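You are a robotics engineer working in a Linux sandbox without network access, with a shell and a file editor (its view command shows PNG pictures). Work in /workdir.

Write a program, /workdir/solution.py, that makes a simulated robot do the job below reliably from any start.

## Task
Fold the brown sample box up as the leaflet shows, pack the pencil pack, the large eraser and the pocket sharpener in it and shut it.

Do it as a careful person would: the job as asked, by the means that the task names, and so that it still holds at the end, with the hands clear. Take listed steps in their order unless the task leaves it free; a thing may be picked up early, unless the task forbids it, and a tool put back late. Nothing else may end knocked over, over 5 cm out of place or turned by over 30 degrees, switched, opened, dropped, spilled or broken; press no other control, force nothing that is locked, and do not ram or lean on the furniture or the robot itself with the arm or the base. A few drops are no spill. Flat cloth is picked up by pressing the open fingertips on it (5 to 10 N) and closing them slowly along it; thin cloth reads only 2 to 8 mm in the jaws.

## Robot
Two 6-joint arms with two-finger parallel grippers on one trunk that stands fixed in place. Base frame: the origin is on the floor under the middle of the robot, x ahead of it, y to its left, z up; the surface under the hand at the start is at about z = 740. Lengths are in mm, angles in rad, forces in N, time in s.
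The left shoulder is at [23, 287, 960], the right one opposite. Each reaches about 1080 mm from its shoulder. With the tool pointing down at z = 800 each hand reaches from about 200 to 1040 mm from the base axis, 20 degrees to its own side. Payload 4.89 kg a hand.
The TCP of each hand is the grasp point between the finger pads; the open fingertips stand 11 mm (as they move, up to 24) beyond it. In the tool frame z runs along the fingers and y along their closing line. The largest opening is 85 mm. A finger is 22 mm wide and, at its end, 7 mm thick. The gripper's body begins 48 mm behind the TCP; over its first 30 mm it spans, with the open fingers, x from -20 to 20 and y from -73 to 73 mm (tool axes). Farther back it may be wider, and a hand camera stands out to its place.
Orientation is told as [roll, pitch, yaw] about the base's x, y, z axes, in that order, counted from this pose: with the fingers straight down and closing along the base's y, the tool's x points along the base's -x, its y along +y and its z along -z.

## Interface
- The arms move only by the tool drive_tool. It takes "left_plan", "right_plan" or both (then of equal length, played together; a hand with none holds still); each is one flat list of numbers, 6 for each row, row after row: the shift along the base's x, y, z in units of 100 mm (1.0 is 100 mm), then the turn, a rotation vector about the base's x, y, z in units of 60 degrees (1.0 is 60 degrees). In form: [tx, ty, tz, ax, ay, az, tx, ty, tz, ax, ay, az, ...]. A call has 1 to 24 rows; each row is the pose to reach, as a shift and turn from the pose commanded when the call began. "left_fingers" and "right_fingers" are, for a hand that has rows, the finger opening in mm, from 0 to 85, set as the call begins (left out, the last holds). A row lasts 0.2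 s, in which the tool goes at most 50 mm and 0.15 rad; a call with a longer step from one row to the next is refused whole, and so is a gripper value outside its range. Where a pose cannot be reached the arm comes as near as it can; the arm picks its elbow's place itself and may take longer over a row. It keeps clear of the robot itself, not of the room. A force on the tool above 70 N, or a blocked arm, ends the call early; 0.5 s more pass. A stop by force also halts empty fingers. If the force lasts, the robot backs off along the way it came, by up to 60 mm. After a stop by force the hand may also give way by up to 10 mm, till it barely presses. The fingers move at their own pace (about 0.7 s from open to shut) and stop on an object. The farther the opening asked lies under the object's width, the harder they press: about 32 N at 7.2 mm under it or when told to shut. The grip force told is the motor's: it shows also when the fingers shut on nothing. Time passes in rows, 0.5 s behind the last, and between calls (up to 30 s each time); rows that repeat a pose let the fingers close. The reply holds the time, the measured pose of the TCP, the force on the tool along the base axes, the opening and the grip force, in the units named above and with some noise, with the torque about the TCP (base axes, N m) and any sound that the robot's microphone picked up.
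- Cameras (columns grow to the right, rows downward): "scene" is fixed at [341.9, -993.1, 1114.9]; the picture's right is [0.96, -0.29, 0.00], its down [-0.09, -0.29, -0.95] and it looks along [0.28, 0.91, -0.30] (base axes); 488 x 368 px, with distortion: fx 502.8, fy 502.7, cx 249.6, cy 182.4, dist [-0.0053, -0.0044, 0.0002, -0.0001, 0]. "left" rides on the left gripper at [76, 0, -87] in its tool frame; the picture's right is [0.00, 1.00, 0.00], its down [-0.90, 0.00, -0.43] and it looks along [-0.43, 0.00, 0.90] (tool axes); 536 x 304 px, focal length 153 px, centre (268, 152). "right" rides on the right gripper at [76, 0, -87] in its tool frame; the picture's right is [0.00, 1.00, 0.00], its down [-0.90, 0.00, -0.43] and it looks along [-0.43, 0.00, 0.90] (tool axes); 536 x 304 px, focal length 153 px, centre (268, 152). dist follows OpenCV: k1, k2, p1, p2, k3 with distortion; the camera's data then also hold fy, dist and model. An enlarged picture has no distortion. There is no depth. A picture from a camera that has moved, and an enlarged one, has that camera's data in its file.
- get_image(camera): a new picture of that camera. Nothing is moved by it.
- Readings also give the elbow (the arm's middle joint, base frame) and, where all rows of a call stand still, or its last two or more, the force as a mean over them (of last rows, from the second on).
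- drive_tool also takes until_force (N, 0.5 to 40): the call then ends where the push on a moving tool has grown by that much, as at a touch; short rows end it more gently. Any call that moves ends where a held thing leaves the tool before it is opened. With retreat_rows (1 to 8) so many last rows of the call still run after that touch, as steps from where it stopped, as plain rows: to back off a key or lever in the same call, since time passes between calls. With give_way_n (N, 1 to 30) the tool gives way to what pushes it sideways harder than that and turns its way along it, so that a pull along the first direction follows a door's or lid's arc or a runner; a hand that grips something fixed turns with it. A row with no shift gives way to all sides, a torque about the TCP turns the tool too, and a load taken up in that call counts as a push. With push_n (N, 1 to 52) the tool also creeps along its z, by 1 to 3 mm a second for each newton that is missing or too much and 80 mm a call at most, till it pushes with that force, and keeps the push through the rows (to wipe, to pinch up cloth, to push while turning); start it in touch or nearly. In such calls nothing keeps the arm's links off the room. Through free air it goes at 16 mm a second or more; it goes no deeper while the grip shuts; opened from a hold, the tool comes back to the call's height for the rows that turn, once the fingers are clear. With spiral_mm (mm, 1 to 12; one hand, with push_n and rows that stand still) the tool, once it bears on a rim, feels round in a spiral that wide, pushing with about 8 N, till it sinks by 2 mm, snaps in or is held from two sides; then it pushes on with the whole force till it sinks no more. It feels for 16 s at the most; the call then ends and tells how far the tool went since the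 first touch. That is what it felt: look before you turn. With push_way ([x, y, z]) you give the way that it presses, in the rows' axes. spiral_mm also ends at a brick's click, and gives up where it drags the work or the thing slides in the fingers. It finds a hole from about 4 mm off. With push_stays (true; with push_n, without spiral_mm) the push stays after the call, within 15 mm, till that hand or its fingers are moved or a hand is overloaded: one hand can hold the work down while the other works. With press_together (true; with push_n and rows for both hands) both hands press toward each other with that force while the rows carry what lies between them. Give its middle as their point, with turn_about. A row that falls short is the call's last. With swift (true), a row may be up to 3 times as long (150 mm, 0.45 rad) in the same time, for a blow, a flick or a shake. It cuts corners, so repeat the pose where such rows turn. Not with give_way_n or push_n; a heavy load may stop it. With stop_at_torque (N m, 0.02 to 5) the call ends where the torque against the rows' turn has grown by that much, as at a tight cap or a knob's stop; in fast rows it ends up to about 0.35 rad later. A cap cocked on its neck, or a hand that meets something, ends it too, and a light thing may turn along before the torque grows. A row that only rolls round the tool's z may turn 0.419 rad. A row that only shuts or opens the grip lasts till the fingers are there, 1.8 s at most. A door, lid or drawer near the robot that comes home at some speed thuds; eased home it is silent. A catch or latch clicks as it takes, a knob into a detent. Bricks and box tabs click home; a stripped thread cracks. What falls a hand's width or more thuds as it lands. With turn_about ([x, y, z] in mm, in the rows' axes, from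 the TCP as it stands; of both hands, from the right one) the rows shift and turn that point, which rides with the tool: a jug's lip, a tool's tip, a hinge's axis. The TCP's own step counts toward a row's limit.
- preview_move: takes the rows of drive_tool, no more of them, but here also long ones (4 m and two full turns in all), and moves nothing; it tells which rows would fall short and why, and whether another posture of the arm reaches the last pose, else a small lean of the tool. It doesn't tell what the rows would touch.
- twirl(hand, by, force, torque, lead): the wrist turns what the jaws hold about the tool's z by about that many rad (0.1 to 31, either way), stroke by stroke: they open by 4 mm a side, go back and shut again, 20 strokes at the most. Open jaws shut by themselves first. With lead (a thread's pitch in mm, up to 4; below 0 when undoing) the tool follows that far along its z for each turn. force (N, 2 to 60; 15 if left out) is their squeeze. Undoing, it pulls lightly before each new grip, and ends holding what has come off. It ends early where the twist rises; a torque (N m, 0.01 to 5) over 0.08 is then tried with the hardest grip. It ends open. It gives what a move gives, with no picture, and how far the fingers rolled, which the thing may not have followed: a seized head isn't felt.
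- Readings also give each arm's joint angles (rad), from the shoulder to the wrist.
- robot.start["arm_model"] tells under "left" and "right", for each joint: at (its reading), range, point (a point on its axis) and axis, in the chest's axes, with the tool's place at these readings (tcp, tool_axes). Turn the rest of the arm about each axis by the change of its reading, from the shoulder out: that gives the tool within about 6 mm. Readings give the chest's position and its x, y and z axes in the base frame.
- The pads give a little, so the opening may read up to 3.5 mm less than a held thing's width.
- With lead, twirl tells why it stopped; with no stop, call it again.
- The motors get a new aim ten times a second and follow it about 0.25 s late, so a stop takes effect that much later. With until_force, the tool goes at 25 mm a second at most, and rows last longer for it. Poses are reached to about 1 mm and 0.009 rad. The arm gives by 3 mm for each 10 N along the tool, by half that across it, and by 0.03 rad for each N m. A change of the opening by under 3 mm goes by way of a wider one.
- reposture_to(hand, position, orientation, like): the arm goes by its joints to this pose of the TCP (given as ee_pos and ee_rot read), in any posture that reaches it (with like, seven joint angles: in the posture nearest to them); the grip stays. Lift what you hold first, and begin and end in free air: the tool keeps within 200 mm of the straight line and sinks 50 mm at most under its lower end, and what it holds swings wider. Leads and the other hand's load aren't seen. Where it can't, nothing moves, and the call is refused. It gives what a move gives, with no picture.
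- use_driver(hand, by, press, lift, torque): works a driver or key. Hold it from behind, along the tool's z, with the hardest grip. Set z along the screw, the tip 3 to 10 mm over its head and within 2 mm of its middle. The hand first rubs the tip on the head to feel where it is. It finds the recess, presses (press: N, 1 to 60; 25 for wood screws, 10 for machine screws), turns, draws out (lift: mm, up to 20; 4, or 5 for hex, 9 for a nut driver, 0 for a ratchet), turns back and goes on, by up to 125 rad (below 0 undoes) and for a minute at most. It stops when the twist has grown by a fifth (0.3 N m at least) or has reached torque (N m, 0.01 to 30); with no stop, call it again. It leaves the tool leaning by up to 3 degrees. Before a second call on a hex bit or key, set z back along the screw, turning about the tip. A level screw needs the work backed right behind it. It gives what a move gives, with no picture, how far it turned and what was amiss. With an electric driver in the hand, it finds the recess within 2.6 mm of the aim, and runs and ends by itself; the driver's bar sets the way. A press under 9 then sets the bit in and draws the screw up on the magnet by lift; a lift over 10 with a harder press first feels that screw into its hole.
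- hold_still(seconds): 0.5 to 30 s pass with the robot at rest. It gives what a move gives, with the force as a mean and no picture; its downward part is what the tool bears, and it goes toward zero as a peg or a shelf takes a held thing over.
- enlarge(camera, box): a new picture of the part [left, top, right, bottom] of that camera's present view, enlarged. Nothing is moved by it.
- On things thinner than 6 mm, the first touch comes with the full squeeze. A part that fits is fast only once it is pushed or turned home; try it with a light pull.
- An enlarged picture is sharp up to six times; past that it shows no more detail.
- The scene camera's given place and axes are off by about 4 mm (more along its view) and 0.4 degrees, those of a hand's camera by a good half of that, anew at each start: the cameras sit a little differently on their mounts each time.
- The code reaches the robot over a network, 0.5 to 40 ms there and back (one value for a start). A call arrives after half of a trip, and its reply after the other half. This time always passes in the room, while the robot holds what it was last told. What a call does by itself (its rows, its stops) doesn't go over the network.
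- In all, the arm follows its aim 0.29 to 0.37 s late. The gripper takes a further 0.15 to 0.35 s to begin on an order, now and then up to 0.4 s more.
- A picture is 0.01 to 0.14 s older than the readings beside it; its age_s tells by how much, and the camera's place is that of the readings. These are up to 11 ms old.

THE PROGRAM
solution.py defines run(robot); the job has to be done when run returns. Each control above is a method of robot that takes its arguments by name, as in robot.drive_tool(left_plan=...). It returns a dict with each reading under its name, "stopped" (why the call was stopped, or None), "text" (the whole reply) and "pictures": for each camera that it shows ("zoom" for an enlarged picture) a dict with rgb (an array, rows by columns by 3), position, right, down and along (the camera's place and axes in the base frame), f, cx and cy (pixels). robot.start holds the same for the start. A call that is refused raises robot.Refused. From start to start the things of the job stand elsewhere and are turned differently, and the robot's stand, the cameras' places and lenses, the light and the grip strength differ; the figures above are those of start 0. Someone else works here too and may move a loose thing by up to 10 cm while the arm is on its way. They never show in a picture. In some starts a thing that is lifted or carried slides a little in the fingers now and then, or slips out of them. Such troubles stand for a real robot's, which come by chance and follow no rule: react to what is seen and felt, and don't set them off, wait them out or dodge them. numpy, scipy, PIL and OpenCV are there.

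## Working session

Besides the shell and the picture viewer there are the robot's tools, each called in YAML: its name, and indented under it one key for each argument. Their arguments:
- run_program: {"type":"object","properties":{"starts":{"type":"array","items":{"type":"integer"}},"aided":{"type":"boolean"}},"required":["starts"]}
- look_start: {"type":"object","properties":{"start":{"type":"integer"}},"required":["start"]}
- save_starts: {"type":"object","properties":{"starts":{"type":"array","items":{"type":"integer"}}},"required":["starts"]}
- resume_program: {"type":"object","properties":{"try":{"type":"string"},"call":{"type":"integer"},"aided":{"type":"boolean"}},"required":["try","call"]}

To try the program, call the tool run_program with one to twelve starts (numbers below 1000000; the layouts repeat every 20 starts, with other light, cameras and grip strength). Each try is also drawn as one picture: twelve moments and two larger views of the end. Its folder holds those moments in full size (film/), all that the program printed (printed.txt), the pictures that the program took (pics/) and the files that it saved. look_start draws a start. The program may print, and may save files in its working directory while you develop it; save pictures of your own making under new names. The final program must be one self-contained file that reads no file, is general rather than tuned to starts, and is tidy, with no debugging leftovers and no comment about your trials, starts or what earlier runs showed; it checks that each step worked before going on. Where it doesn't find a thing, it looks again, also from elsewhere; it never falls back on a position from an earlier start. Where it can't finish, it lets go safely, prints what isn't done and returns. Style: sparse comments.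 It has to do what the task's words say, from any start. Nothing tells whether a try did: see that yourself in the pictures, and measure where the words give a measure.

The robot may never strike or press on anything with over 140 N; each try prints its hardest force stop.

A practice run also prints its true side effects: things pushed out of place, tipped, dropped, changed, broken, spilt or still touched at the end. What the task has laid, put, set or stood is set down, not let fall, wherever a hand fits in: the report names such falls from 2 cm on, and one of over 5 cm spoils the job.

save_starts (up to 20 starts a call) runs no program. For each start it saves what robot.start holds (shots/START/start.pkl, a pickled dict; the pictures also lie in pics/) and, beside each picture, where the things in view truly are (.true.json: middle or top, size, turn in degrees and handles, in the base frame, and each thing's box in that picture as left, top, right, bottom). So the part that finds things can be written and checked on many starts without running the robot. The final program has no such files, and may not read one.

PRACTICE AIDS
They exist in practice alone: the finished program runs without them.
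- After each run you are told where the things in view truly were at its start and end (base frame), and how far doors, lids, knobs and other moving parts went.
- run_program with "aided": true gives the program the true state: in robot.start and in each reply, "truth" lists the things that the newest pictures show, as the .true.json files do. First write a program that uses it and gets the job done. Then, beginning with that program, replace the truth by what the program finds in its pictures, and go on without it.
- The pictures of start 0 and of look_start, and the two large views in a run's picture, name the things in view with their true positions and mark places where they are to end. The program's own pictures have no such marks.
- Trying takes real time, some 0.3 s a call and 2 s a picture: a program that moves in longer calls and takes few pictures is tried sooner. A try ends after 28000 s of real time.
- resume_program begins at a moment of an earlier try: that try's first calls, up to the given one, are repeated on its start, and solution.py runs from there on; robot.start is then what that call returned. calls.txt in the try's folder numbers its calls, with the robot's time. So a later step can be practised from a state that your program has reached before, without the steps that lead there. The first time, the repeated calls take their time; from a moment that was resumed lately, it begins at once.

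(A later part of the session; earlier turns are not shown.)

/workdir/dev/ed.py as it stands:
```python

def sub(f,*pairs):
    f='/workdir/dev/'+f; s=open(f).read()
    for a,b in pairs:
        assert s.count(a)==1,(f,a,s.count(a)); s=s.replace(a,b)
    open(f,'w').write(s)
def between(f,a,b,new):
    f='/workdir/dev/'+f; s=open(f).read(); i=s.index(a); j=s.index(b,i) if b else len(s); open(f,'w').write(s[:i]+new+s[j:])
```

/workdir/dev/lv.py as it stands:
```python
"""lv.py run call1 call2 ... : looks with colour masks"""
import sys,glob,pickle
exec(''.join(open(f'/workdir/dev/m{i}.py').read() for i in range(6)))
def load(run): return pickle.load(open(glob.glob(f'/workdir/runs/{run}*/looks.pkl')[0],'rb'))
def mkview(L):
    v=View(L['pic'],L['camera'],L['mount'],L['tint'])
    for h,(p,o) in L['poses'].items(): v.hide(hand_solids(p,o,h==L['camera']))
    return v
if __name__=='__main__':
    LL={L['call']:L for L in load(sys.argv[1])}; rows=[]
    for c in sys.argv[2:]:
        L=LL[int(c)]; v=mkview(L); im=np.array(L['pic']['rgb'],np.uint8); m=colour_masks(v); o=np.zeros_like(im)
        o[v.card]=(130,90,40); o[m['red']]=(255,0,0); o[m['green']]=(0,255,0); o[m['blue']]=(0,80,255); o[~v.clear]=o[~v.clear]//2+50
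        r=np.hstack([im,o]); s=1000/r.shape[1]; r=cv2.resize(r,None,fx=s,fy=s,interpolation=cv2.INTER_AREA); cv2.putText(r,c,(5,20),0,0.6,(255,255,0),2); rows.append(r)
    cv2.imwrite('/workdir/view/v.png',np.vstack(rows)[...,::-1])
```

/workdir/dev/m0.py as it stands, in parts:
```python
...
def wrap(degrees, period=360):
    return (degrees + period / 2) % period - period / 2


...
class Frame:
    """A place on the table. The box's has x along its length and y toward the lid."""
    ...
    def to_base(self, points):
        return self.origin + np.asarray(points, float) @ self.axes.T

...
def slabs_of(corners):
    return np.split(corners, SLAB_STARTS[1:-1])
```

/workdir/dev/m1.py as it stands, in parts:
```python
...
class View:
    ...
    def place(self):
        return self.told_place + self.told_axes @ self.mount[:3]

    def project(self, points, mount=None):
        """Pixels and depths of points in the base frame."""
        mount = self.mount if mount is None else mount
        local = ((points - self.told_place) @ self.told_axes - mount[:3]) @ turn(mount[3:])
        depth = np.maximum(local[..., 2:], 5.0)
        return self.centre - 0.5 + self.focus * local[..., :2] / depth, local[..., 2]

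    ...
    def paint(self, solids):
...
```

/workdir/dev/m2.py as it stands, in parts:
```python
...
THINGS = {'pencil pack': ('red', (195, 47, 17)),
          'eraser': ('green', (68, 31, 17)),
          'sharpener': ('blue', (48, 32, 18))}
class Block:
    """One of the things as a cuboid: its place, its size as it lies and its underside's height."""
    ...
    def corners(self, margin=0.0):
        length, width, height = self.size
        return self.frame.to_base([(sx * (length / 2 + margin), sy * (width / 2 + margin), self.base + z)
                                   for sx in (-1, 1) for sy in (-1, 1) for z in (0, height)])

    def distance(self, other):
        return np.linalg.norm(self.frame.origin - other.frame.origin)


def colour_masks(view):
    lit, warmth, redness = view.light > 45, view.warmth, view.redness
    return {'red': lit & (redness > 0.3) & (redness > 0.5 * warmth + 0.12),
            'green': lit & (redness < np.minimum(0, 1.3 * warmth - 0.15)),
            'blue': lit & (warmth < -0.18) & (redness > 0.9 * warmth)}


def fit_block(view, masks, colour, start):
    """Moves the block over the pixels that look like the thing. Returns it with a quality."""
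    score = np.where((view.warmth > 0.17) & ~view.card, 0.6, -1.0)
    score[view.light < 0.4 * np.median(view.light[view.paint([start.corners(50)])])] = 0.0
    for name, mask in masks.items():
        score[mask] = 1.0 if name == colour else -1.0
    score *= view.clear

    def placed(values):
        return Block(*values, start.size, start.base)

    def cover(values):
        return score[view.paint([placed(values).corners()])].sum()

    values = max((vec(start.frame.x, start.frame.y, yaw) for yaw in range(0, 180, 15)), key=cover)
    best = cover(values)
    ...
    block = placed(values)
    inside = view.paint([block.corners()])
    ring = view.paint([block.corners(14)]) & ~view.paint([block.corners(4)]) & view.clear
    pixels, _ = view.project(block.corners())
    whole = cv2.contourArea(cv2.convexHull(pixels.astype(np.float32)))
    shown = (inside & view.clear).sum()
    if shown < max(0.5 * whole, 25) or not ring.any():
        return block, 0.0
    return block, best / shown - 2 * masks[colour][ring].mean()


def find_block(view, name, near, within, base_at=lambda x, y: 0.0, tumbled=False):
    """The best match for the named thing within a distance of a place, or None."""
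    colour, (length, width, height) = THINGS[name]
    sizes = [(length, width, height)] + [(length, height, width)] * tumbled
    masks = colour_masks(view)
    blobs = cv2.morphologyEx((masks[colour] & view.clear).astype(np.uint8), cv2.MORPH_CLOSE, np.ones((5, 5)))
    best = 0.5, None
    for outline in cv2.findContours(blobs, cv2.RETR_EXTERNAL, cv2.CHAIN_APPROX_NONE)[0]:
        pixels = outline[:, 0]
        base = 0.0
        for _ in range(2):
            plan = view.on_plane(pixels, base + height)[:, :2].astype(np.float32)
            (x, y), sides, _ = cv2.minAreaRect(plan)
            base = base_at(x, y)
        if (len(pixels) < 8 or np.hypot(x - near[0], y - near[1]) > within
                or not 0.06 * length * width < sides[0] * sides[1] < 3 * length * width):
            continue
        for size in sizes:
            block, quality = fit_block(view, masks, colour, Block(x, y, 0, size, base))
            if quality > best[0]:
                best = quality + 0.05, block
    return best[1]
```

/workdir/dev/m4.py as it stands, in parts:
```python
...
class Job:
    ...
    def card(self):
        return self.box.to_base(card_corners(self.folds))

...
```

run_program:
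  starts: [43,46,41,48]
  aided: true

```text
start 43: the program ran to its end; ended at 680 s after 360 calls; force stops 0; side effects: none; picture: runs/053_start43/film.png
truly, at the start (base frame, mm): brown sample box middle [484.0, 117.0, 741.0], turned -1.0 degrees; pencil pack middle [521.0, -281.0, 748.0], turned -64.0 degrees; brown sample box inside top [484.0, 118.0, 743.0], turned -1.0 degrees; large eraser middle [353.0, 507.0, 748.0], turned -98.0 degrees; pocket sharpener middle [422.0, 539.0, 749.0], turned 161.0 degrees; brown sample box lid flap middle [489.0, 419.0, 741.0], turned to 0.0 degrees (shut 90.0, open 0.0); brown sample box lid middle [488.0, 323.0, 741.0], turned to 0.0 degrees (shut 90.0, open 0.0); brown sample box left lid wing middle [360.0, 328.0, 741.0], turned to 0.0 degrees (shut 90.0, open 0.0); brown sample box right front ear middle [620.0, 7.0, 741.0], turned to -0.0 degrees (shut 90.0, open 0.0); green t-shirt middle [459.0, 743.0, 773.0]; leaflet middle [790.0, 59.0, 873.0], turned -93.0 degrees; brown sample box front wall middle [482.0, 11.0, 741.0], turned to -0.0 degrees (shut 90.0, open 0.0); brown sample box wall top middle [482.0, -17.0, 741.0], turned to -0.0 degrees (shut 90.0, open 0.0); brown sample box inner wall middle [481.0, -43.0, 741.0], turned to -0.0 degrees (shut 90.0, open 0.0); brown sample box right side middle [622.0, 114.0, 741.0], turned to 0.0 degrees (shut 90.0, open 0.0); brown sample box right lid wing middle [616.0, 324.0, 741.0], turned to 0.0 degrees (shut 90.0, open 0.0)
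truly, at the end (base frame, mm): brown sample box middle [487.0, 115.0, 741.0], turned -2.0 degrees; brown sample box inside top [487.0, 117.0, 743.0], turned -2.0 degrees; large eraser middle [436.0, 95.0, 751.0], turned -92.0 degrees; pocket sharpener middle [501.0, 92.0, 752.0], turned 88.0 degrees; brown sample box wall top middle [484.0, 37.0, 790.0], turned to 88.0 degrees (shut 90.0, open 0.0); brown sample box lid flap middle [485.0, 44.0, 769.0], turned to 86.6 degrees (shut 90.0, open 0.0); brown sample box front wall middle [484.0, 33.0, 766.0], turned to 89.5 degrees (shut 90.0, open 0.0); brown sample box inner wall middle [485.0, 40.0, 766.0], turned to 92.3 degrees (shut 90.0, open 0.0); brown sample box lid middle [487.0, 122.0, 789.0], turned to 92.0 degrees (shut 90.0, open 0.0); brown sample box right front ear middle [570.0, 34.0, 766.0], turned to 89.6 degrees (shut 90.0, open 0.0); brown sample box left front ear middle [399.0, 40.0, 766.0], turned to 89.6 degrees (shut 90.0, open 0.0); brown sample box back wall middle [490.0, 198.0, 766.0], turned to 88.1 degrees (shut 90.0, open 0.0); brown sample box right lid wing middle [597.0, 115.0, 771.0], turned to 90.1 degrees (shut 90.0, open 0.0); brown sample box left lid wing middle [378.0, 122.0, 771.0], turned to 90.6 degrees (shut 90.0, open 0.0); brown sample box right side middle [601.0, 111.0, 766.0], turned to 89.2 degrees (shut 90.0, open 0.0); brown sample box left side middle [373.0, 119.0, 766.0], turned to 89.2 degrees (shut 90.0, open 0.0)
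truly, parts that move: brown sample box lid flap turns from 90 (shut) to 0 (open) degrees: 0 at the start, 0 to 101.8 on the way, 86.6 at the end; brown sample box lid turns from 90 (shut) to 0 (open) degrees: 0 at the start, -0.7 to 92 on the way, 92 at the end; brown sample box left lid wing turns from 90 (shut) to 0 (open) degrees: 0 at the start, 0 to 154.4 on the way, 90.6 at the end; brown sample box right front ear turns from 90 (shut) to 0 (open) degrees: -0 at the start, -24.6 to 158.6 on the way, 89.6 at the end; brown sample box front wall turns from 90 (shut) to 0 (open) degrees: -0 at the start, -0.3 to 90.7 on the way, 89.5 at the end; brown sample box wall top turns from 90 (shut) to 0 (open) degrees: -0 at the start, -0 to 88.3 on the way, 88 at the end; brown sample box inner wall turns from 90 (shut) to 0 (open) degrees: -0 at the start, -0 to 129 on the way, 92.3 at the end; brown sample box right side turns from 90 (shut) to 0 (open) degrees: 0 at the start, 0 to 145 on the way, 89.2 at the end

start 46: the program ran to its end; ended at 668 s after 373 calls; force stops 0; side effects: none; picture: runs/053_start46/film.png
truly, at the start (base frame, mm): brown sample box middle [465.0, 18.0, 741.0], turned -13.0 degrees; pencil pack middle [594.0, -262.0, 748.0], turned 8.0 degrees; brown sample box inside top [465.0, 19.0, 743.0], turned -13.0 degrees; large eraser middle [379.0, 391.0, 748.0], turned 76.0 degrees; pocket sharpener middle [645.0, 411.0, 749.0], turned -29.0 degrees; brown sample box right front ear middle [575.0, -118.0, 741.0], turned to -0.0 degrees (shut 90.0, open 0.0); brown sample box right side middle [600.0, -13.0, 741.0], turned to 0.0 degrees (shut 90.0, open 0.0); brown sample box lid flap middle [533.0, 312.0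, 741.0], turned to 0.0 degrees (shut 90.0, open 0.0); brown sample box wall top middle [435.0, -112.0, 741.0], turned to -0.0 degrees (shut 90.0, open 0.0); brown sample box inner wall middle [429.0, -138.0, 741.0], turned to -0.0 degrees (shut 90.0, open 0.0); brown sample box front wall middle [441.0, -85.0, 741.0], turned to -0.0 degrees (shut 90.0, open 0.0); brown sample box right lid wing middle [637.0, 193.0, 741.0], turned to 0.0 degrees (shut 90.0, open 0.0); brown sample box lid middle [512.0, 219.0, 741.0], turned to 0.0 degrees (shut 90.0, open 0.0); brown sample box right back ear middle [623.0, 89.0, 741.0], turned to 0.0 degrees (shut 90.0, open 0.0); leaflet middle [819.0, 142.0, 873.0], turned -86.0 degrees; brown sample box left lid wing middle [388.0, 251.0, 741.0], turned to 0.0 degrees (shut 90.0, open 0.0)
truly, at the end (base frame, mm): brown sample box middle [467.0, 16.0, 741.0], turned -13.0 degrees; pencil pack middle [476.0, 57.0, 751.0], turned -14.0 degrees; brown sample box inside top [467.0, 17.0, 743.0], turned -13.0 degrees; pocket sharpener middle [476.0, -10.0, 752.0], turned -104.0 degrees; brown sample box wall top middle [449.0, -61.0, 790.0], turned to 87.1 degrees (shut 90.0, open 0.0); brown sample box lid flap middle [451.0, -53.0, 770.0], turned to 86.8 degrees (shut 90.0, open 0.0); brown sample box front wall middle [448.0, -64.0, 766.0], turned to 89.5 degrees (shut 90.0, open 0.0); brown sample box inner wall middle [450.0, -57.0, 766.0], turned to 93.2 degrees (shut 90.0, open 0.0); brown sample box lid middle [468.0, 22.0, 789.0], turned to 91.8 degrees (shut 90.0, open 0.0); brown sample box right front ear middle [532.0, -80.0, 766.0], turned to 89.6 degrees (shut 90.0, open 0.0); brown sample box back wall middle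 [486.0, 96.0, 766.0], turned to 88.2 degrees (shut 90.0, open 0.0); brown sample box left lid wing middle [362.0, 44.0, 771.0], turned to 91.2 degrees (shut 90.0, open 0.0); brown sample box right lid wing middle [574.0, -6.0, 771.0], turned to 90.2 degrees (shut 90.0, open 0.0); brown sample box left side middle [356.0, 42.0, 766.0], turned to 89.2 degrees (shut 90.0, open 0.0); brown sample box right side middle [578.0, -11.0, 766.0], turned to 89.2 degrees (shut 90.0, open 0.0); brown sample box right back ear middle [570.0, 72.0, 766.0], turned to 89.4 degrees (shut 90.0, open 0.0)
truly, parts that move: brown sample box right front ear turns from 90 (shut) to 0 (open) degrees: -0 at the start, -24.5 to 156.3 on the way, 89.6 at the end; brown sample box right side turns from 90 (shut) to 0 (open) degrees: 0 at the start, 0 to 145 on the way, 89.2 at the end; brown sample box lid flap turns from 90 (shut) to 0 (open) degrees: 0 at the start, 0 to 102 on the way, 86.8 at the end; brown sample box wall top turns from 90 (shut) to 0 (open) degrees: -0 at the start, -0 to 87.4 on the way, 87.1 at the end; brown sample box inner wall turns from 90 (shut) to 0 (open) degrees: -0 at the start, -0.1 to 128.6 on the way, 93.2 at the end; brown sample box front wall turns from 90 (shut) to 0 (open) degrees: -0 at the start, -0.3 to 90.7 on the way, 89.5 at the end; brown sample box right lid wing turns from 90 (shut) to 0 (open) degrees: 0 at the start, 0 to 153.8 on the way, 90.2 at the end; brown sample box lid turns from 90 (shut) to 0 (open) degrees: 0 at the start, -0.8 to 91.8 on the way, 91.8 at the end

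start 41: the program ran to its end; ended at 673 s after 407 calls; force stops 0; side effects: none; picture: runs/053_start41/film.png
truly, at the start (base frame, mm): brown sample box middle [626.0, -71.0, 741.0], turned 24.0 degrees; pencil pack middle [685.0, -406.0, 748.0], turned -9.0 degrees; brown sample box inside top [625.0, -69.0, 743.0], turned 24.0 degrees; large eraser middle [756.0, 338.0, 748.0], turned 166.0 degrees; pocket sharpener middle [607.0, 297.0, 749.0], turned -49.0 degrees; brown sample box lid flap middle [504.0, 205.0, 741.0], turned to 0.0 degrees (shut 90.0, open 0.0); brown sample box right lid wing middle [658.0, 172.0, 741.0], turned to 0.0 degrees (shut 90.0, open 0.0); brown sample box inner wall middle [691.0, -217.0, 741.0], turned to -0.0 degrees (shut 90.0, open 0.0); brown sample box lid middle [543.0, 118.0, 741.0], turned to -0.0 degrees (shut 90.0, open 0.0); brown sample box wall top middle [680.0, -193.0, 741.0], turned to -0.0 degrees (shut 90.0, open 0.0); brown sample box front wall middle [669.0, -168.0, 741.0], turned to -0.0 degrees (shut 90.0, open 0.0); brown sample box left front ear middle [543.0, -225.0, 741.0], turned to -0.0 degrees (shut 90.0, open 0.0); brown sample box right back ear middle [710.0, 81.0, 741.0], turned to 0.0 degrees (shut 90.0, open 0.0); brown sample box left side middle [500.0, -127.0, 741.0], turned to 0.0 degrees (shut 90.0, open 0.0); brown sample box right front ear middle [796.0, -113.0, 741.0], turned to -0.0 degrees (shut 90.0, open 0.0); brown sample box back wall middle [583.0, 26.0, 741.0], turned to -0.0 degrees (shut 90.0, open 0.0)
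truly, at the end (base frame, mm): brown sample box middle [628.0, -75.0, 741.0], turned 23.0 degrees; pencil pack middle [611.0, -37.0, 751.0], turned 23.0 degrees; brown sample box inside top [628.0, -73.0, 743.0], turned 23.0 degrees; large eraser middle [588.0, -114.0, 751.0], turned 113.0 degrees; pocket sharpener middle [607.0, 297.0, 749.0], turned -49.0 degrees; brown sample box lid flap middle [517.0, 188.0, 803.0], turned to 55.7 degrees (shut 90.0, open 0.0); brown sample box right lid wing middle [650.0, 154.0, 787.0], turned to 89.8 degrees (shut 90.0, open 0.0); brown sample box lid middle [549.0, 112.0, 768.0], turned to -0.6 degrees (shut 90.0, open 0.0); brown sample box left lid wing middle [449.0, 69.0, 787.0], turned to 92.9 degrees (shut 90.0, open 0.0); brown sample box right back ear middle [678.0, 31.0, 766.0], turned to 90.8 degrees (shut 90.0, open 0.0); brown sample box back wall middle [587.0, 22.0, 747.0], turned to 12.8 degrees (shut 90.0, open 0.0); brown sample box wall top middle [659.0, -147.0, 790.0], turned to 87.6 degrees (shut 90.0, open 0.0); brown sample box front wall middle [660.0, -150.0, 766.0], turned to 89.4 degrees (shut 90.0, open 0.0); brown sample box left front ear middle [580.0, -180.0, 766.0], turned to 89.6 degrees (shut 90.0, open 0.0); brown sample box inner wall middle [657.0, -144.0, 766.0], turned to 91.5 degrees (shut 90.0, open 0.0); brown sample box left back ear middle [517.0, -36.0, 766.0], turned to 89.1 degrees (shut 90.0, open 0.0)
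truly, parts that move: brown sample box lid flap turns from 90 (shut) to 0 (open) degrees: 0 at the start, 0 to 100.2 on the way, 55.7 at the end; brown sample box right lid wing turns from 90 (shut) to 0 (open) degrees: 0 at the start, 0 to 152.9 on the way, 89.8 at the end; brown sample box inner wall turns from 90 (shut) to 0 (open) degrees: -0 at the start, -0 to 124.2 on the way, 91.5 at the end; brown sample box lid turns from 90 (shut) to 0 (open) degrees: -0 at the start, -0.6 to 0.7 on the way, -0.6 at the end; brown sample box wall top turns from 90 (shut) to 0 (open) degrees: -0 at the start, -0 to 89.7 on the way, 87.6 at the end; brown sample box front wall turns from 90 (shut) to 0 (open) degrees: -0 at the start, -0.3 to 90.7 on the way, 89.4 at the end; brown sample box left front ear turns from 90 (shut) to 0 (open) degrees: -0 at the start, -20.1 to 157.4 on the way, 89.6 at the end; brown sample box right back ear turns from 90 (shut) to 0 (open) degrees: 0 at the start, -20.5 to 158.8 on the way, 90.8 at the end
Stopped: the sharpener cannot be gripped. Not done: packing the sharpener; shutting the lid

start 48: the program ran to its end; ended at 624 s after 362 calls; force stops 0; side effects: none; picture: runs/053_start48/film.png
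truly, at the start (base frame, mm): brown sample box middle [493.0, -74.0, 741.0], turned -4.0 degrees; pencil pack middle [582.0, -442.0, 748.0], turned -177.0 degrees; brown sample box inside top [493.0, -72.0, 743.0], turned -4.0 degrees; large eraser middle [358.0, 270.0, 748.0], turned -50.0 degrees; pocket sharpener middle [532.0, 366.0, 749.0], turned 10.0 degrees; brown sample box wall top middle [484.0, -207.0, 741.0], turned to -0.0 degrees (shut 90.0, open 0.0); brown sample box inner wall middle [482.0, -234.0, 741.0], turned to -0.0 degrees (shut 90.0, open 0.0); brown sample box front wall middle [486.0, -180.0, 741.0], turned to -0.0 degrees (shut 90.0, open 0.0); brown sample box right front ear middle [623.0, -191.0, 741.0], turned to -0.0 degrees (shut 90.0, open 0.0); brown sample box right side middle [631.0, -84.0, 741.0], turned to 0.0 degrees (shut 90.0, open 0.0); brown sample box left front ear middle [348.0, -171.0, 741.0], turned to -0.0 degrees (shut 90.0, open 0.0); brown sample box right lid wing middle [636.0, 125.0, 741.0], turned to 0.0 degrees (shut 90.0, open 0.0); brown sample box lid flap middle [515.0, 228.0, 741.0], turned to 0.0 degrees (shut 90.0, open 0.0); brown sample box left side middle [356.0, -64.0, 741.0], turned to 0.0 degrees (shut 90.0, open 0.0); brown sample box lid middle [508.0, 132.0, 741.0], turned to 0.0 degrees (shut 90.0, open 0.0); brown sample box back wall middle [501.0, 31.0, 741.0], turned to -0.0 degrees (shut 90.0, open 0.0)
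truly, at the end (base frame, mm): brown sample box middle [496.0, -75.0, 741.0], turned -4.0 degrees; pencil pack middle [499.0, -33.0, 751.0], turned 176.0 degrees; brown sample box inside top [496.0, -73.0, 743.0], turned -4.0 degrees; large eraser middle [443.0, -92.0, 751.0], turned -94.0 degrees; pocket sharpener middle [532.0, 366.0, 749.0], turned 10.0 degrees; brown sample box lid flap middle [516.0, 210.0, 801.0], turned to 56.6 degrees (shut 90.0, open 0.0); brown sample box right lid wing middle [619.0, 120.0, 786.0], turned to 90.9 degrees (shut 90.0, open 0.0); brown sample box left lid wing middle [401.0, 135.0, 786.0], turned to 90.8 degrees (shut 90.0, open 0.0); brown sample box lid middle [510.0, 128.0, 767.0], turned to -0.6 degrees (shut 90.0, open 0.0); brown sample box wall top middle [490.0, -154.0, 790.0], turned to 85.1 degrees (shut 90.0, open 0.0); brown sample box right back ear middle [588.0, -3.0, 766.0], turned to 89.3 degrees (shut 90.0, open 0.0); brown sample box left back ear middle [414.0, 9.0, 766.0], turned to 90.1 degrees (shut 90.0, open 0.0); brown sample box back wall middle [503.0, 30.0, 747.0], turned to 12.1 degrees (shut 90.0, open 0.0); brown sample box front wall middle [490.0, -157.0, 766.0], turned to 89.4 degrees (shut 90.0, open 0.0); brown sample box inner wall middle [490.0, -150.0, 767.0], turned to 94.0 degrees (shut 90.0, open 0.0); brown sample box right front ear middle [575.0, -159.0, 766.0], turned to 89.6 degrees (shut 90.0, open 0.0)
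truly, parts that move: brown sample box wall top turns from 90 (shut) to 0 (open) degrees: -0 at the start, -0 to 85.9 on the way, 85.1 at the end; brown sample box inner wall turns from 90 (shut) to 0 (open) degrees: -0 at the start, -0.1 to 128 on the way, 94 at the end; brown sample box front wall turns from 90 (shut) to 0 (open) degrees: -0 at the start, -0.3 to 90.7 on the way, 89.4 at the end; brown sample box right front ear turns from 90 (shut) to 0 (open) degrees: -0 at the start, -24 to 158.3 on the way, 89.6 at the end; brown sample box right side turns from 90 (shut) to 0 (open) degrees: 0 at the start, 0 to 144.8 on the way, 88.9 at the end; brown sample box left front ear turns from 90 (shut) to 0 (open) degrees: -0 at the start, -24.1 to 157 on the way, 89.6 at the end; brown sample box right lid wing turns from 90 (shut) to 0 (open) degrees: 0 at the start, 0 to 154.8 on the way, 90.9 at the end; brown sample box lid flap turns from 90 (shut) to 0 (open) degrees: 0 at the start, 0 to 101.7 on the way, 56.6 at the end
Stopped: the sharpener is not found. Not done: packing the sharpener; shutting the lid
```

```bash
cd /workdir; dev/S 053
```

```text
## 053_start41 443 lines; FAIL Stuck('the sharpener cannot be gripped')
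FAIL Stuck('the sharpener cannot be gripped')
FAIL Stuck('the sharpener cannot be gripped')
END B-1.0,+0.6,-0.2 bw=13 fw=89 iw=92 lbe=89 lfe=90 llw=93 lf=56 rbe=91 rlw=90 wt=88
  calls/maxF 1:3/1 2:39/35 3:32/32 4:73/36 5:34/30 6:52/32 7:15/2 8:15/2 9:54/2
## 053_start43 394 lines; 
END B-0.9,-0.8,-0.4 bw=88 fw=90 iw=92 lfe=90 llw=91 lid=92 lf=87 rfe=90 rlw=90 rs=89 wt=88
  calls/maxF 1:3/1 2:36/32 3:31/30 4:65/34 5:34/35 6:60/34 7:15/2 8:15/1 9:15/1 10:36/29
## 053_start46 407 lines; 
END B-0.4,+0.1,+0.4 bw=88 fw=90 iw=93 lfe=90 llw=91 ls=89 lid=92 lf=87 rfe=90 rlw=90 wt=87
  calls/maxF 1:3/1 2:36/34 3:32/34 4:75/40 5:33/32 6:62/39 7:15/2 8:15/2 9:15/1 10:35/27
## 053_start48 405 lines; FAIL Stuck('the sharpener is not found')
FAIL Stuck('the sharpener is not found')
FAIL Stuck('the sharpener is not found')
END B+0.2,-0.9,+0.0 bw=12 fw=89 iw=94 lbe=90 lfe=90 llw=91 lf=57 rbe=89 rlw=91 wt=85
  calls/maxF 1:3/1 2:36/34 3:31/30 4:66/33 5:31/26 6:53/35 7:15/2 8:15/2 9:42/1
```

```bash
cd /workdir; sed -n '/step 9/,$p' runs/053_start41/log.txt | cut -c1-170 | head -40; echo; sed -n '/step 9/,$p' runs/053_start48/log.txt | cut -c1-170 | head -24; grep -h "block sharp" runs/053_start4[18]/log.txt | head -3
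```

```text
=== step 9 pack ('sharpener',) call 306
#307 t547 park:644<pack:1107  R(-41.0,-331.0,268.9)F(-1,1,-1) B-1.0,+0.1,+0.1 
#308 t550 arrive:529<pick:1042  L(123.3,351.3,135.0)F(-0,0,1) B-1.0,+0.1,+0.1 
   block sharpener left None [607.0, 297.0, 749.0]
   block sharpener left None [607.0, 297.0, 749.0]
#311 t551 park:644<search:1005  R(-40.7,-329.6,270.2)F(-1,0,-0) B-1.0,+0.1,+0.1 
#312 t554 to_lookout:650<search:1006  L(-0.5,239.8,270.2)F(0,-0,-0) B-1.0,+0.1,+0.1 
   block sharpener left ('120.7,348.2', 132, (48, 18, 32), 0) err 1.3,-4.4,9.0 -0
#314 t557 arrive:529<pick:1042  L(119.9,349.1,135.0)F(-1,0,-0) B-1.0,+0.1,+0.1 
   block sharpener left None [607.0, 297.0, 749.0]
   block sharpener left ('-227.3,297.3', 105, (48, 32, 18), 0) err 101.6,-341.0,9.0 26
#317 t560 arrive:529<pick:1042  L(-226.5,296.6,135.4)F(1,0,0) B-1.0,+0.1,+0.1 
   block sharpener left None [607.0, 297.0, 749.0]
   block sharpener left ('128.3,351.4', 125, (48, 32, 18), 0) err 0.3,3.8,9.0 6
#320 t564 arrive:529<pick:1042  L(127.5,351.9,135.0)F(0,0,-1) B-1.0,+0.1,+0.1 
   block sharpener left None [607.0, 297.0, 749.0]
   block sharpener left ('-300.7,157.1', 124, (48, 18, 32), 0) err 108.5,-454.5,9.0 7
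#323 t568 arrive:529<pick:1042  L(-299.4,156.1,135.0)F(0,-0,0) B-1.0,+0.1,+0.1 
   block sharpener left None [607.0, 297.0, 749.0]
   block sharpener left None [607.0, 297.0, 749.0]
#326 t569 park:644<search:1005  R(-40.4,-330.0,269.9)F(-0,-0,-0) B-1.0,+0.1,+0.1 
#327 t572 to_lookout:650<search:1006  L(-0.4,241.3,269.8)F(0,-1,-0) B-1.0,+0.1,+0.1 
   block sharpener left ('120.8,348.2', 141, (48, 18, 32), 0) err 0.6,-4.5,9.0 -10
#329 t575 arrive:529<pick:1042  L(121.1,349.0,136.3)F(-0,-0,0) B-1.0,+0.1,+0.1 
   block sharpener left None [607.0, 297.0, 749.0]
FAIL Stuck('the sharpener cannot be gripped')
#331 t576 lift:563<let_go:1188  L(120.4,347.7,177.0)F(0,-0,0) B-1.0,+0.1,+0.1 
#332 t578 park:644<persist:1199  L(-41.0,380.2,269.5)F(0,0,0) B-1.0,+0.1,+0.1 
#333 t579 park:644<persist:1199  R(-40.2,-330.5,269.7)F(-2,-0,-0) B-1.0,+0.1,+0.1 
#334 t581 to_lookout:650<look:656  R(0.4,-129.6,270.7)F(0,0,-0) B-1.0,+0.1,+0.1 
   fit #335 share 0.96 moved 0.2,-0.5,0.2 back:13 wing1:90 wing-1:92 flap:61
   look right B-1.2,+0.6,-0.2 fw=89 iw=92 lfe=90 llw=93 ls=89 lf=56 rfe=90 rlw=90 rs=89 wt=88
=== step 9 pack ('sharpener',) call 335
#336 t584 park:644<pack:1107  R(-40.8,-329.6,269.7)F(-1,0,0) B-1.2,+0.6,-0.2 
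#337 t588 arrive:529<pick:1042  L(127.0,350.5,134.8)F(0,0,-0) B-1.2,+0.6,-0.2 
   block sharpener left None [607.0, 297.0, 749.0]
   block sharpener left None [607.0, 297.0, 749.0]
#340 t590 park:644<search:1005  R(-40.7,-330.6,270.8)F(1,-1,0) B-1.2,+0.6,-0.2 
#341 t592 to_lookout:650<search:1006  L(0.8,239.7,272.1)F(-0,-1,0) B-1.2,+0.6,-0.2 
   block sharpener left ('121.8,348.2', 140, (48, 18, 32), 0) err 0.6,-4.7,9.0 -8

=== step 9 pack ('sharpener',) call 291
#292 t542 park:644<pack:1107  R(-38.6,-329.1,270.1)F(-1,-0,-1) B+0.1,+0.4,+0.2 
#293 t545 arrive:529<pick:1042  L(4.0,453.4,134.8)F(-0,0,1) B+0.1,+0.4,+0.2 
   block sharpener left None [532.0, 366.0, 749.0]
   block sharpener left ('-276.2,51.3', 38, (48, 32, 18), 0) err 469.7,106.2,9.0 -28
#296 t550 arrive:529<pick:1042  L(-277.6,52.9,134.8)F(-1,-0,1) B+0.1,+0.4,+0.2 
   block sharpener left None [532.0, 366.0, 749.0]
   block sharpener left None [532.0, 366.0, 749.0]
#299 t550 park:644<search:1005  R(-39.5,-329.6,270.1)F(-1,0,0) B+0.1,+0.4,+0.2 
#300 t553 to_lookout:650<search:1006  L(-0.5,239.5,271.9)F(0,0,1) B+0.1,+0.4,+0.2 
   block sharpener left None [532.0, 366.0, 749.0]
#302 t554 park:644<search:1005  R(-39.3,-329.5,270.1)F(-0,0,-1) B+0.1,+0.4,+0.2 
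#303 t556 to_lookout:650<search:1006  L(-59.7,329.7,302.0)F(1,0,1) B+0.1,+0.4,+0.2 
   block sharpener left None [532.0, 366.0, 749.0]
#305 t557 park:644<search:1005  L(-39.4,379.4,268.6)F(-0,0,-1) B+0.1,+0.4,+0.2 
#306 t559 to_lookout:650<search:1006  R(-0.5,-131.6,270.6)F(0,-0,1) B+0.1,+0.4,+0.2 
   block sharpener right None [532.0, 366.0, 749.0]
#308 t561 park:644<search:1009  R(-42.5,-329.5,269.1)F(1,-0,-1) B+0.1,+0.4,+0.2 
   block sharpener scene None [532.0, 366.0, 749.0]
#310 t562 park:644<search:1005  R(-41.0,-328.9,270.2)F(0,0,-0) B+0.1,+0.4,+0.2 
#311 t564 to_lookout:650<search:1006  L(-1.5,170.9,338.2)F(-1,0,-0) B+0.1,+0.4,+0.2 
   block sharpener left None [532.0, 366.0, 749.0]
FAIL Stuck('the sharpener is not found')
#313 t566 park:644<persist:1199  L(-38.1,378.6,269.6)F(0,1,-1) B+0.1,+0.4,+0.2 
   block sharpener left ('134.4,344.4', 133, (48, 32, 18), 0) err 0.8,1.5,9.0 -2
   block sharpener left None [607.0, 297.0, 749.0]
   block sharpener left None [607.0, 297.0, 749.0]
```

```bash
cd /workdir; python3 dev/lv.py 053_start41 309 313 316; cp view/v.png view/v1.png; python3 dev/lv.py 053_start48 294 295 301; python3 -c "
import cv2,numpy as np
cv2.imwrite('/workdir/view/v.png',np.vstack([cv2.imread('/workdir/view/v1.png'),cv2.imread('/workdir/view/v.png')]))"
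```

```text
(no output)
```

View /workdir/view/v.png

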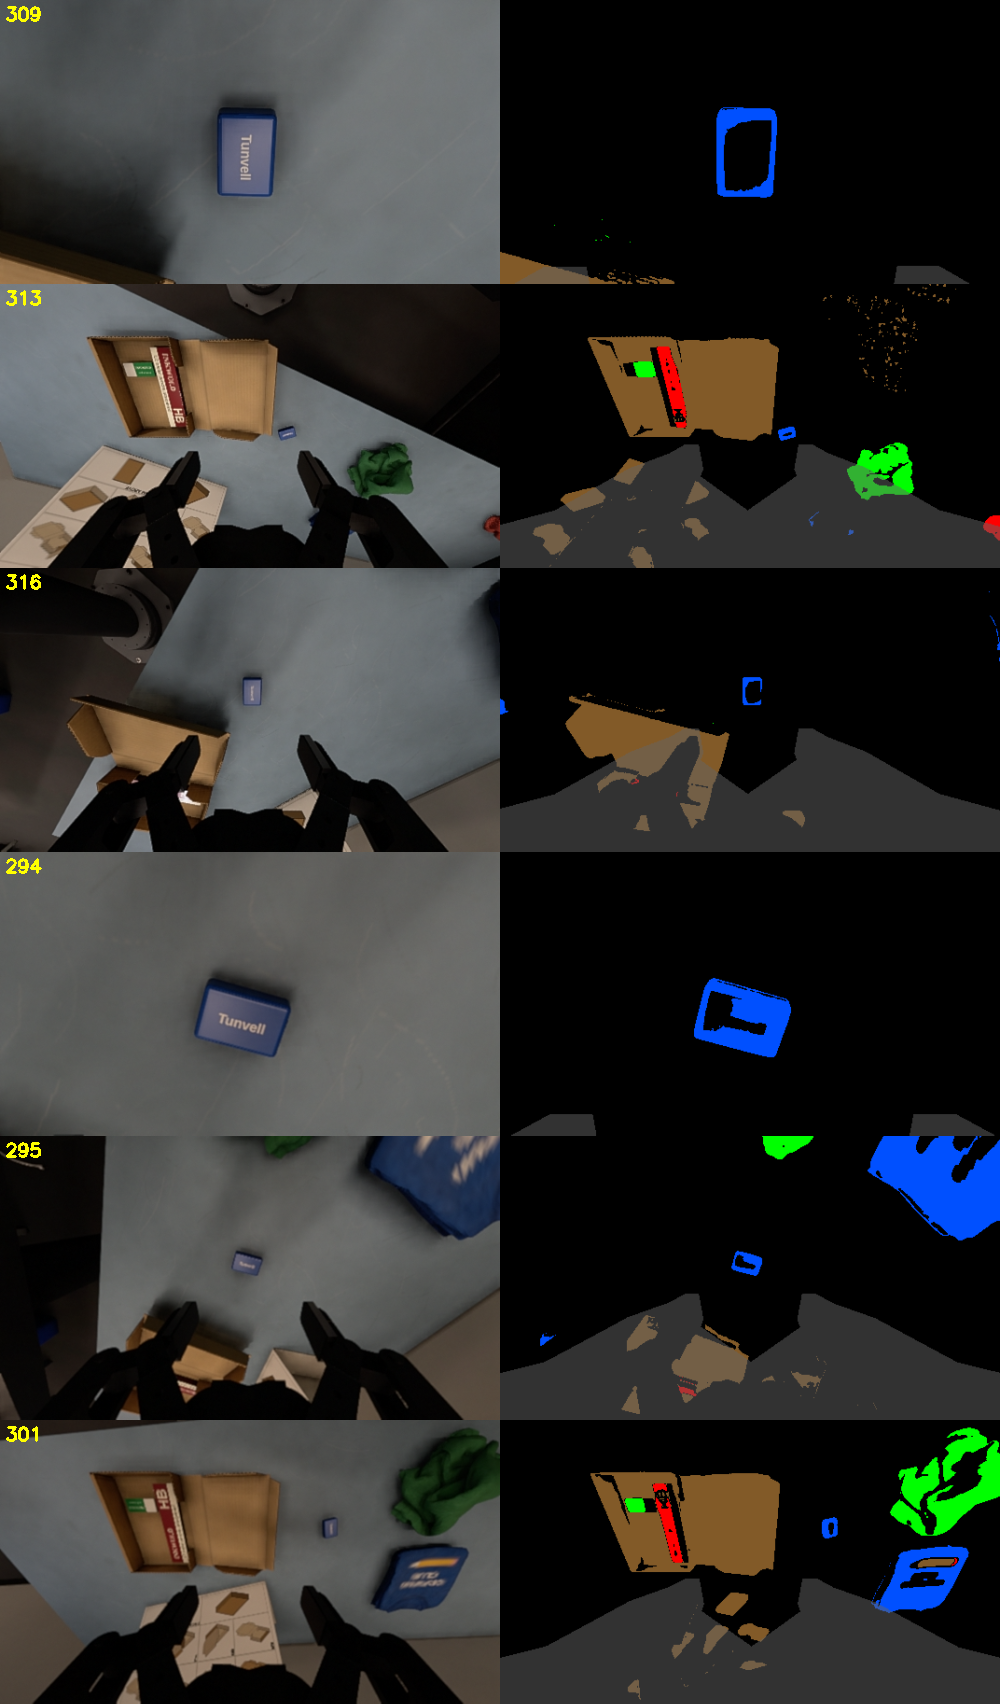

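```bash
cd /workdir; python3 dev/t7.py 045 047 048 053 | cut -c1-200 | head -34; cat > dev/t10.py <<'E'
import sys; sys.path.insert(0,'/workdir/dev')
from lv import *
# colour stats: table ring vs sharpener top
for f in sorted(glob.glob('/workdir/runs/04[78]*/looks.pkl')+glob.glob('/workdir/runs/053*/looks.pkl')):
    rows=[]
    for L in pickle.load(open(f,'rb')):
        if L['tint'] is None or not L['truth']: continue
        t=[t for t in L['truth'] if t['name'].endswith('sharpener')]
        if not t: continue
        t=t[0]; v=mkview(L); tb=Block(*t['centre'][:2],t['yaw'],THINGS['sharpener'][1],0)
        if t['centre'][2]>750: continue
        ins=v.paint([tb.corners(-4)])&v.clear; ring=v.paint([tb.corners(40)])&~v.paint([tb.corners(8)])&v.clear&~v.card
        if ins.sum()<150: continue
        b=v.redness-v.warmth
        rows.append([*np.percentile(b[ins],[20,50]),np.percentile(v.warmth[ins],80),*np.percentile(b[ring],[50,97]),np.percentile(v.warmth[ring],3),np.median(v.light[ring])])
    if rows: R=np.array(rows); print(f[14:25],len(R),'in b20,b50 min',R[:,:2].min(0).round(2),'w80 max',R[:,2].max().round(2),'ring b50,b97 max',R[:,3:5].max(0).round(2),'w3 min',R[:,5].min().round(2),'light',R[:,6].min().round(),R[:,6].max().round())
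E
python3 dev/t10.py
```

```text
Counter({('pencil pack', 'hid'): 355, ('sharpener', 'hid'): 333, ('eraser', 'hid'): 326, ('eraser', 'ok'): 107, ('sharpener', 'miss'): 94, ('pencil pack', 'ok'): 81, ('pencil pack', 'off'): 73, ('eras
045_start5 292 carry:10 pencil pack off 19.0 0 False 0.37
045_start5 301 look:647 pencil pack off 3.9 0 False 1.02
045_start5 315 carry:10 eraser off 2.5 -1 False 0.93
045_start5 322 spot:978 eraser off 3.4 4 False 1.02
045_start5 324 look:647 pencil pack off 4.2 0 False 1.02
045_start5 324 look:647 eraser off 6.1 0 True 1.05
045_start5 332 look:647 pencil pack off 4.4 0 False 1.02
045_start5 332 look:647 eraser off 8.0 0 True 1.04
045_start5 362 look:647 pencil pack miss 1.02
045_start5 362 look:647 eraser miss 1.05
045_start5 362 look:647 sharpener miss 1.05
047_start2 6 calibrat pencil pack off 4.1 1 False 0.61
047_start2 203 look:647 sharpener FALSE 578.5 -76 True 0.0
047_start2 273 look:647 eraser miss 1.03
047_start2 276 spot:978 eraser off 3.4 0 False 1.02
047_start2 293 spot:978 pencil pack FALSE 42.2 0 True 0.77
047_start2 293 spot:978 eraser off 3.1 -2 False 1.02
047_start2 295 look:647 pencil pack off 5.1 1 False 1.03
047_start2 295 look:647 eraser off 10.0 -1 True 1.04
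047_start2 309 carry:10 eraser off 5.0 0 False 0.95
047_start2 316 spot:978 eraser off 2.8 2 False 1.02
047_start2 318 look:647 pencil pack off 6.0 2 False 1.02
047_start2 318 look:647 eraser off 9.8 0 True 1.04
047_start2 318 look:647 sharpener miss 1.04
047_start2 325 look:647 pencil pack off 5.2 0 False 1.03
047_start2 325 look:647 eraser off 10.2 0 True 1.04
047_start2 325 look:647 sharpener miss 1.04
047_start2 355 look:647 pencil pack miss 1.02
047_start2 355 look:647 eraser miss 1.04
047_start2 355 look:647 sharpener miss 1.04
047_start20 4 in b20,b50 min [0.27 0.38] w80 max -0.32 ring b50,b97 max [-0.    0.02] w3 min -0.03 light 244.0 302.0
047_start24 3 in b20,b50 min [0.31 0.37] w80 max -0.38 ring b50,b97 max [-0.    0.01] w3 min -0.01 light 348.0 414.0
047_start26 4 in b20,b50 min [0.22 0.38] w80 max -0.23 ring b50,b97 max [-0.01  0.  ] w3 min 0.01 light 339.0 373.0
047_start27 8 in b20,b50 min [0.24 0.42] w80 max -0.3 ring b50,b97 max [-0.01  0.  ] w3 min 0.01 light 293.0 387.0
048_start15 6 in b20,b50 min [0.24 0.33] w80 max -0.22 ring b50,b97 max [-0.    0.02] w3 min -0.03 light 222.0 278.0
048_start2/ 3 in b20,b50 min [0.24 0.44] w80 max -0.31 ring b50,b97 max [0.   0.01] w3 min -0.0 light 304.0 366.0
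048_start3/ 8 in b20,b50 min [0.2  0.23] w80 max -0.16 ring b50,b97 max [-0.01  0.01] w3 min -0.35 light 223.0 272.0
048_start9/ 9 in b20,b50 min [0.26 0.44] w80 max -0.33 ring b50,b97 max [-0.    0.01] w3 min -0.0 light 216.0 312.0
053_start41 61 in b20,b50 min [-0.48 -0.47] w80 max 0.82 ring b50,b97 max [-0.01 -0.  ] w3 min 0.01 light 287.0 387.0
053_start43 9 in b20,b50 min [0.16 0.19] w80 max -0.1 ring b50,b97 max [-0.01  0.  ] w3 min -0.4 light 191.0 350.0
053_start46 7 in b20,b50 min [0.25 0.51] w80 max -0.27 ring b50,b97 max [-0.    0.02] w3 min -0.03 light 150.0 230.0
053_start48 24 in b20,b50 min [0.18 0.25] w80 max -0.11 ring b50,b97 max [-0.01  0.  ] w3 min 0.01 light 241.0 308.0
```

```bash
cd /workdir/dev; python3 - <<'E'
from ed import sub, between
between('m2.py',"def colour_masks","def fit_block",'''def colour_masks(view):
    lit, warmth, redness = view.light > 45, view.warmth, view.redness
    return {'red': lit & (redness > 0.3) & (redness > 0.5 * warmth + 0.12),
            'green': lit & (redness < np.minimum(-0.04, 1.1 * warmth - 0.08)),
            'blue': lit & (warmth < -0.04) & (redness > 0.9 * warmth + 0.09)}


''')
sub('m2.py',("def fit_block(view, masks, colour, start):","def fit_block(view, masks, colour, blob, start):"),
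("    score *= view.clear\n","    # Print and glare leave holes in the colour.\n    holes = cv2.fillConvexPoly(np.zeros(view.shape, np.uint8), cv2.convexHull(blob), 1) > 0\n    score[holes & ~view.card] = np.maximum(score[holes & ~view.card], 0.6)\n    score *= view.clear\n"),
("    return block, best / shown - 2 * masks[colour][ring].mean()\n",
 "    ground = view.card | ((np.abs(view.warmth) < 0.14) & (np.abs(view.redness) < 0.07))\n    return block, best / shown - 2 * masks[colour][ring].mean() - max(0.6 - ground[ring].mean(), 0)\n"),
("masks, colour, Block(","masks, colour, outline, Block("),
("""            if quality > best[0]:
                best = quality + 0.05, block
""","""            quality -= 0.15 * (size != sizes[0]) + np.hypot(x - near[0], y - near[1]) / 5000
            if quality > best[0]:
                best = quality, block
"""),("    best = 0.5, None\n","    best = 0.45, None\n"))
E
cat > t7.py <<'E'
"""items in all saved looks: found / missed / false"""
import sys; sys.path.insert(0,'/workdir/dev')
from lv import *
from multiprocessing import Pool
def hidden(v,J,tb):
    # share of the block's top that the card hides
    pts=tb.frame.to_base([(x*tb.size[0],y*tb.size[1],tb.base+tb.size[2]) for x in np.linspace(-.45,.45,5) for y in (-.4,0,.4)]); c=v.place(); hid=np.zeros(len(pts),bool)
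    for slab in slabs_of(J.card()):
        P=slab[:len(slab)//2]; n=np.cross(P[1]-P[0],P[2]-P[1]); n/=np.linalg.norm(n); t=((P[0]-c)@n)/((pts-c)@n+1e-9); X=c+(pts-c)*t[:,None]
        hid|=(t>0)&(t<1)&np.all([np.cross(b-a,X-a)@n>0 for a,b in zip(P,np.roll(P,-1,0))],0)
    return hid.mean()
def one(f):
    out=[]
    for L in pickle.load(open(f,'rb')):
        if L['tint'] is None or not L['truth']: continue
        v=mkview(L); J=Job.__new__(Job); J.box=Frame(*L['box']); J.folds={'back':0,**L['folds']}
        if J.folds.get('lid',0)>10 or J.folds.get('tipped'): continue
        for n in THINGS:
            t=[t for t in L['truth'] if t['name'].endswith(n)]
            b=find_block(v,n,J.box.origin,850,J.base_at,True)
            tag=(f[14:25],L['call'],L['where'][:6],n)
            if t:
                t=t[0]; tb=Block(*t['centre'][:2],t['yaw'],THINGS[n][1],t['centre'][2]-740-THINGS[n][1][2]/2)
                px=v.project(tb.corners())[0]; vis=(v.paint([tb.corners()])&v.clear).sum()/cv2.contourArea(cv2.convexHull(px.astype(np.float32)))*(1-hidden(v,J,tb))
                if tb.base>8: continue
                if b is None: out.append((*tag,'miss' if vis>0.75 else 'hid',round(vis,2)))
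                else:
                    e=b.distance(tb); out.append((*tag,'ok' if e<6 and b.size==tb.size else ('off' if vis>0.75 and L['where'][:4]=='spot' else 'ok2') if e<25 else 'FALSE',round(e,1),round(wrap(b.frame.yaw-t['yaw'],180)),b.size==tb.size,round(vis,2)))
            elif b: out.append((*tag,'nottruth',np.round(b.frame.origin[:2]).tolist()))
    return out
if __name__=='__main__':
    R=sum(Pool(4).map(one,sorted(sum((glob.glob(f'/workdir/runs/{p}*/looks.pkl') for p in sys.argv[1:]),[]))),[])
    from collections import Counter
    print(sorted(Counter((r[3][:3],r[4]) for r in R).items()))
    for r in [r for r in R if r[4] not in('ok','ok2','hid')][:40]: print(*r)
E
cd ..; python3 dev/t7.py 047 048 053 | cut -c1-400
```

```text
[(('era', 'FALSE'), 4), (('era', 'hid'), 252), (('era', 'miss'), 13), (('era', 'off'), 4), (('era', 'ok'), 106), (('era', 'ok2'), 47), (('pen', 'FALSE'), 2), (('pen', 'hid'), 270), (('pen', 'miss'), 7), (('pen', 'off'), 2), (('pen', 'ok'), 135), (('pen', 'ok2'), 10), (('sha', 'hid'), 262), (('sha', 'miss'), 6), (('sha', 'ok'), 151), (('sha', 'ok2'), 7)]
047_start20 293 spot:9 pencil pack FALSE 42.2 0 True 0.77
047_start24 291 look:6 eraser miss 0.97
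047_start24 312 spot:9 pencil pack off 7.2 0 True 0.8
047_start27 294 carry: pencil pack FALSE 26.8 2 False 0.43
048_start15 303 spot:9 eraser off 20.0 0 True 1.03
048_start15 323 spot:9 eraser off 19.5 -6 True 1.02
048_start2/ 3 calibr pencil pack miss 1.05
048_start3/ 3 calibr pencil pack miss 1.05
048_start9/ 2 calibr pencil pack miss 0.8
048_start9/ 298 spot:9 pencil pack off 7.3 0 True 0.83
048_start9/ 318 spot:9 eraser miss 1.02
053_start41 304 spot:9 eraser off 16.0 -1 True 1.02
053_start41 345 search eraser FALSE 717.1 -59 True 0.0
053_start41 351 search eraser FALSE 711.3 -60 False 0.0
053_start41 389 search eraser FALSE 716.7 -60 True 0.0
053_start41 395 search eraser FALSE 708.5 -66 False 0.0
053_start43 3 calibr pencil pack miss 1.07
053_start46 313 spot:9 eraser off 20.6 -2 True 1.03
053_start46 332 spot:9 eraser miss 1.02
053_start48 304 search pencil pack miss 0.92
053_start48 307 search eraser miss 1.08
053_start48 307 search sharpener miss 1.09
053_start48 309 search eraser miss 0.9
053_start48 309 search sharpener miss 1.18
053_start48 316 look:6 eraser miss 1.06
053_start48 323 search eraser miss 0.92
053_start48 329 search pencil pack miss 0.99
053_start48 332 search eraser miss 1.08
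053_start48 332 search sharpener miss 1.09
053_start48 334 search eraser miss 0.9
053_start48 334 search sharpener miss 1.18
053_start48 341 look:6 eraser miss 1.05
053_start48 348 search eraser miss 0.88
053_start48 354 search pencil pack miss 0.98
053_start48 357 search eraser miss 1.08
053_start48 357 search sharpener miss 1.09
053_start48 359 search eraser miss 0.9
053_start48 359 search sharpener miss 1.18
```

```bash
cd /workdir; cat > dev/lv2.py <<'E'
"""lv2.py run:call ... : looks with masks and found blocks"""
import sys; sys.path.insert(0,'/workdir/dev')
from lv import *
rows=[]
for a in sys.argv[1:]:
    r,c=a.split(':'); L={L['call']:L for L in load(r+'/'*0)}[int(c)] if not r.endswith('/') else {L['call']:L for L in pickle.load(open(f'/workdir/runs/{r}looks.pkl','rb'))}[int(c)]
    v=mkview(L); im=np.array(L['pic']['rgb'],np.uint8).copy(); m=colour_masks(v); o=np.zeros_like(im)
    J=Job.__new__(Job); J.box=Frame(*L['box']); J.folds={'back':0,**L['folds']}
    o[(view_w:=(v.warmth>0.17))]=(110,110,110); o[v.card]=(130,90,40); o[m['red']]=(255,0,0); o[m['green']]=(0,255,0); o[m['blue']]=(0,80,255); o[~v.clear]=o[~v.clear]//2+30
    for n in THINGS:
        b=find_block(v,n,J.box.origin,850,J.base_at,True)
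        if b: cv2.polylines(im,[cv2.convexHull(np.round(v.project(b.corners())[0]).astype(np.int32))],True,(255,255,0),2)
    r=np.hstack([im,o]); r=cv2.resize(r,(760,216),interpolation=cv2.INTER_AREA); cv2.putText(r,a,(5,20),0,0.5,(255,255,0),1); rows.append(r)
if len(rows)%2: rows.append(0*rows[0])
cv2.imwrite('/workdir/view/v.png',np.vstack([np.hstack(rows[i:i+2]) for i in range(0,len(rows),2)])[...,::-1])
E
python3 dev/lv2.py 047_start20:293 048_start15:303 048_start9:318 053_start46:332 048_start3/:3 053_start41:345 053_start48:307 053_start48:309
```

```text
(no output)
```

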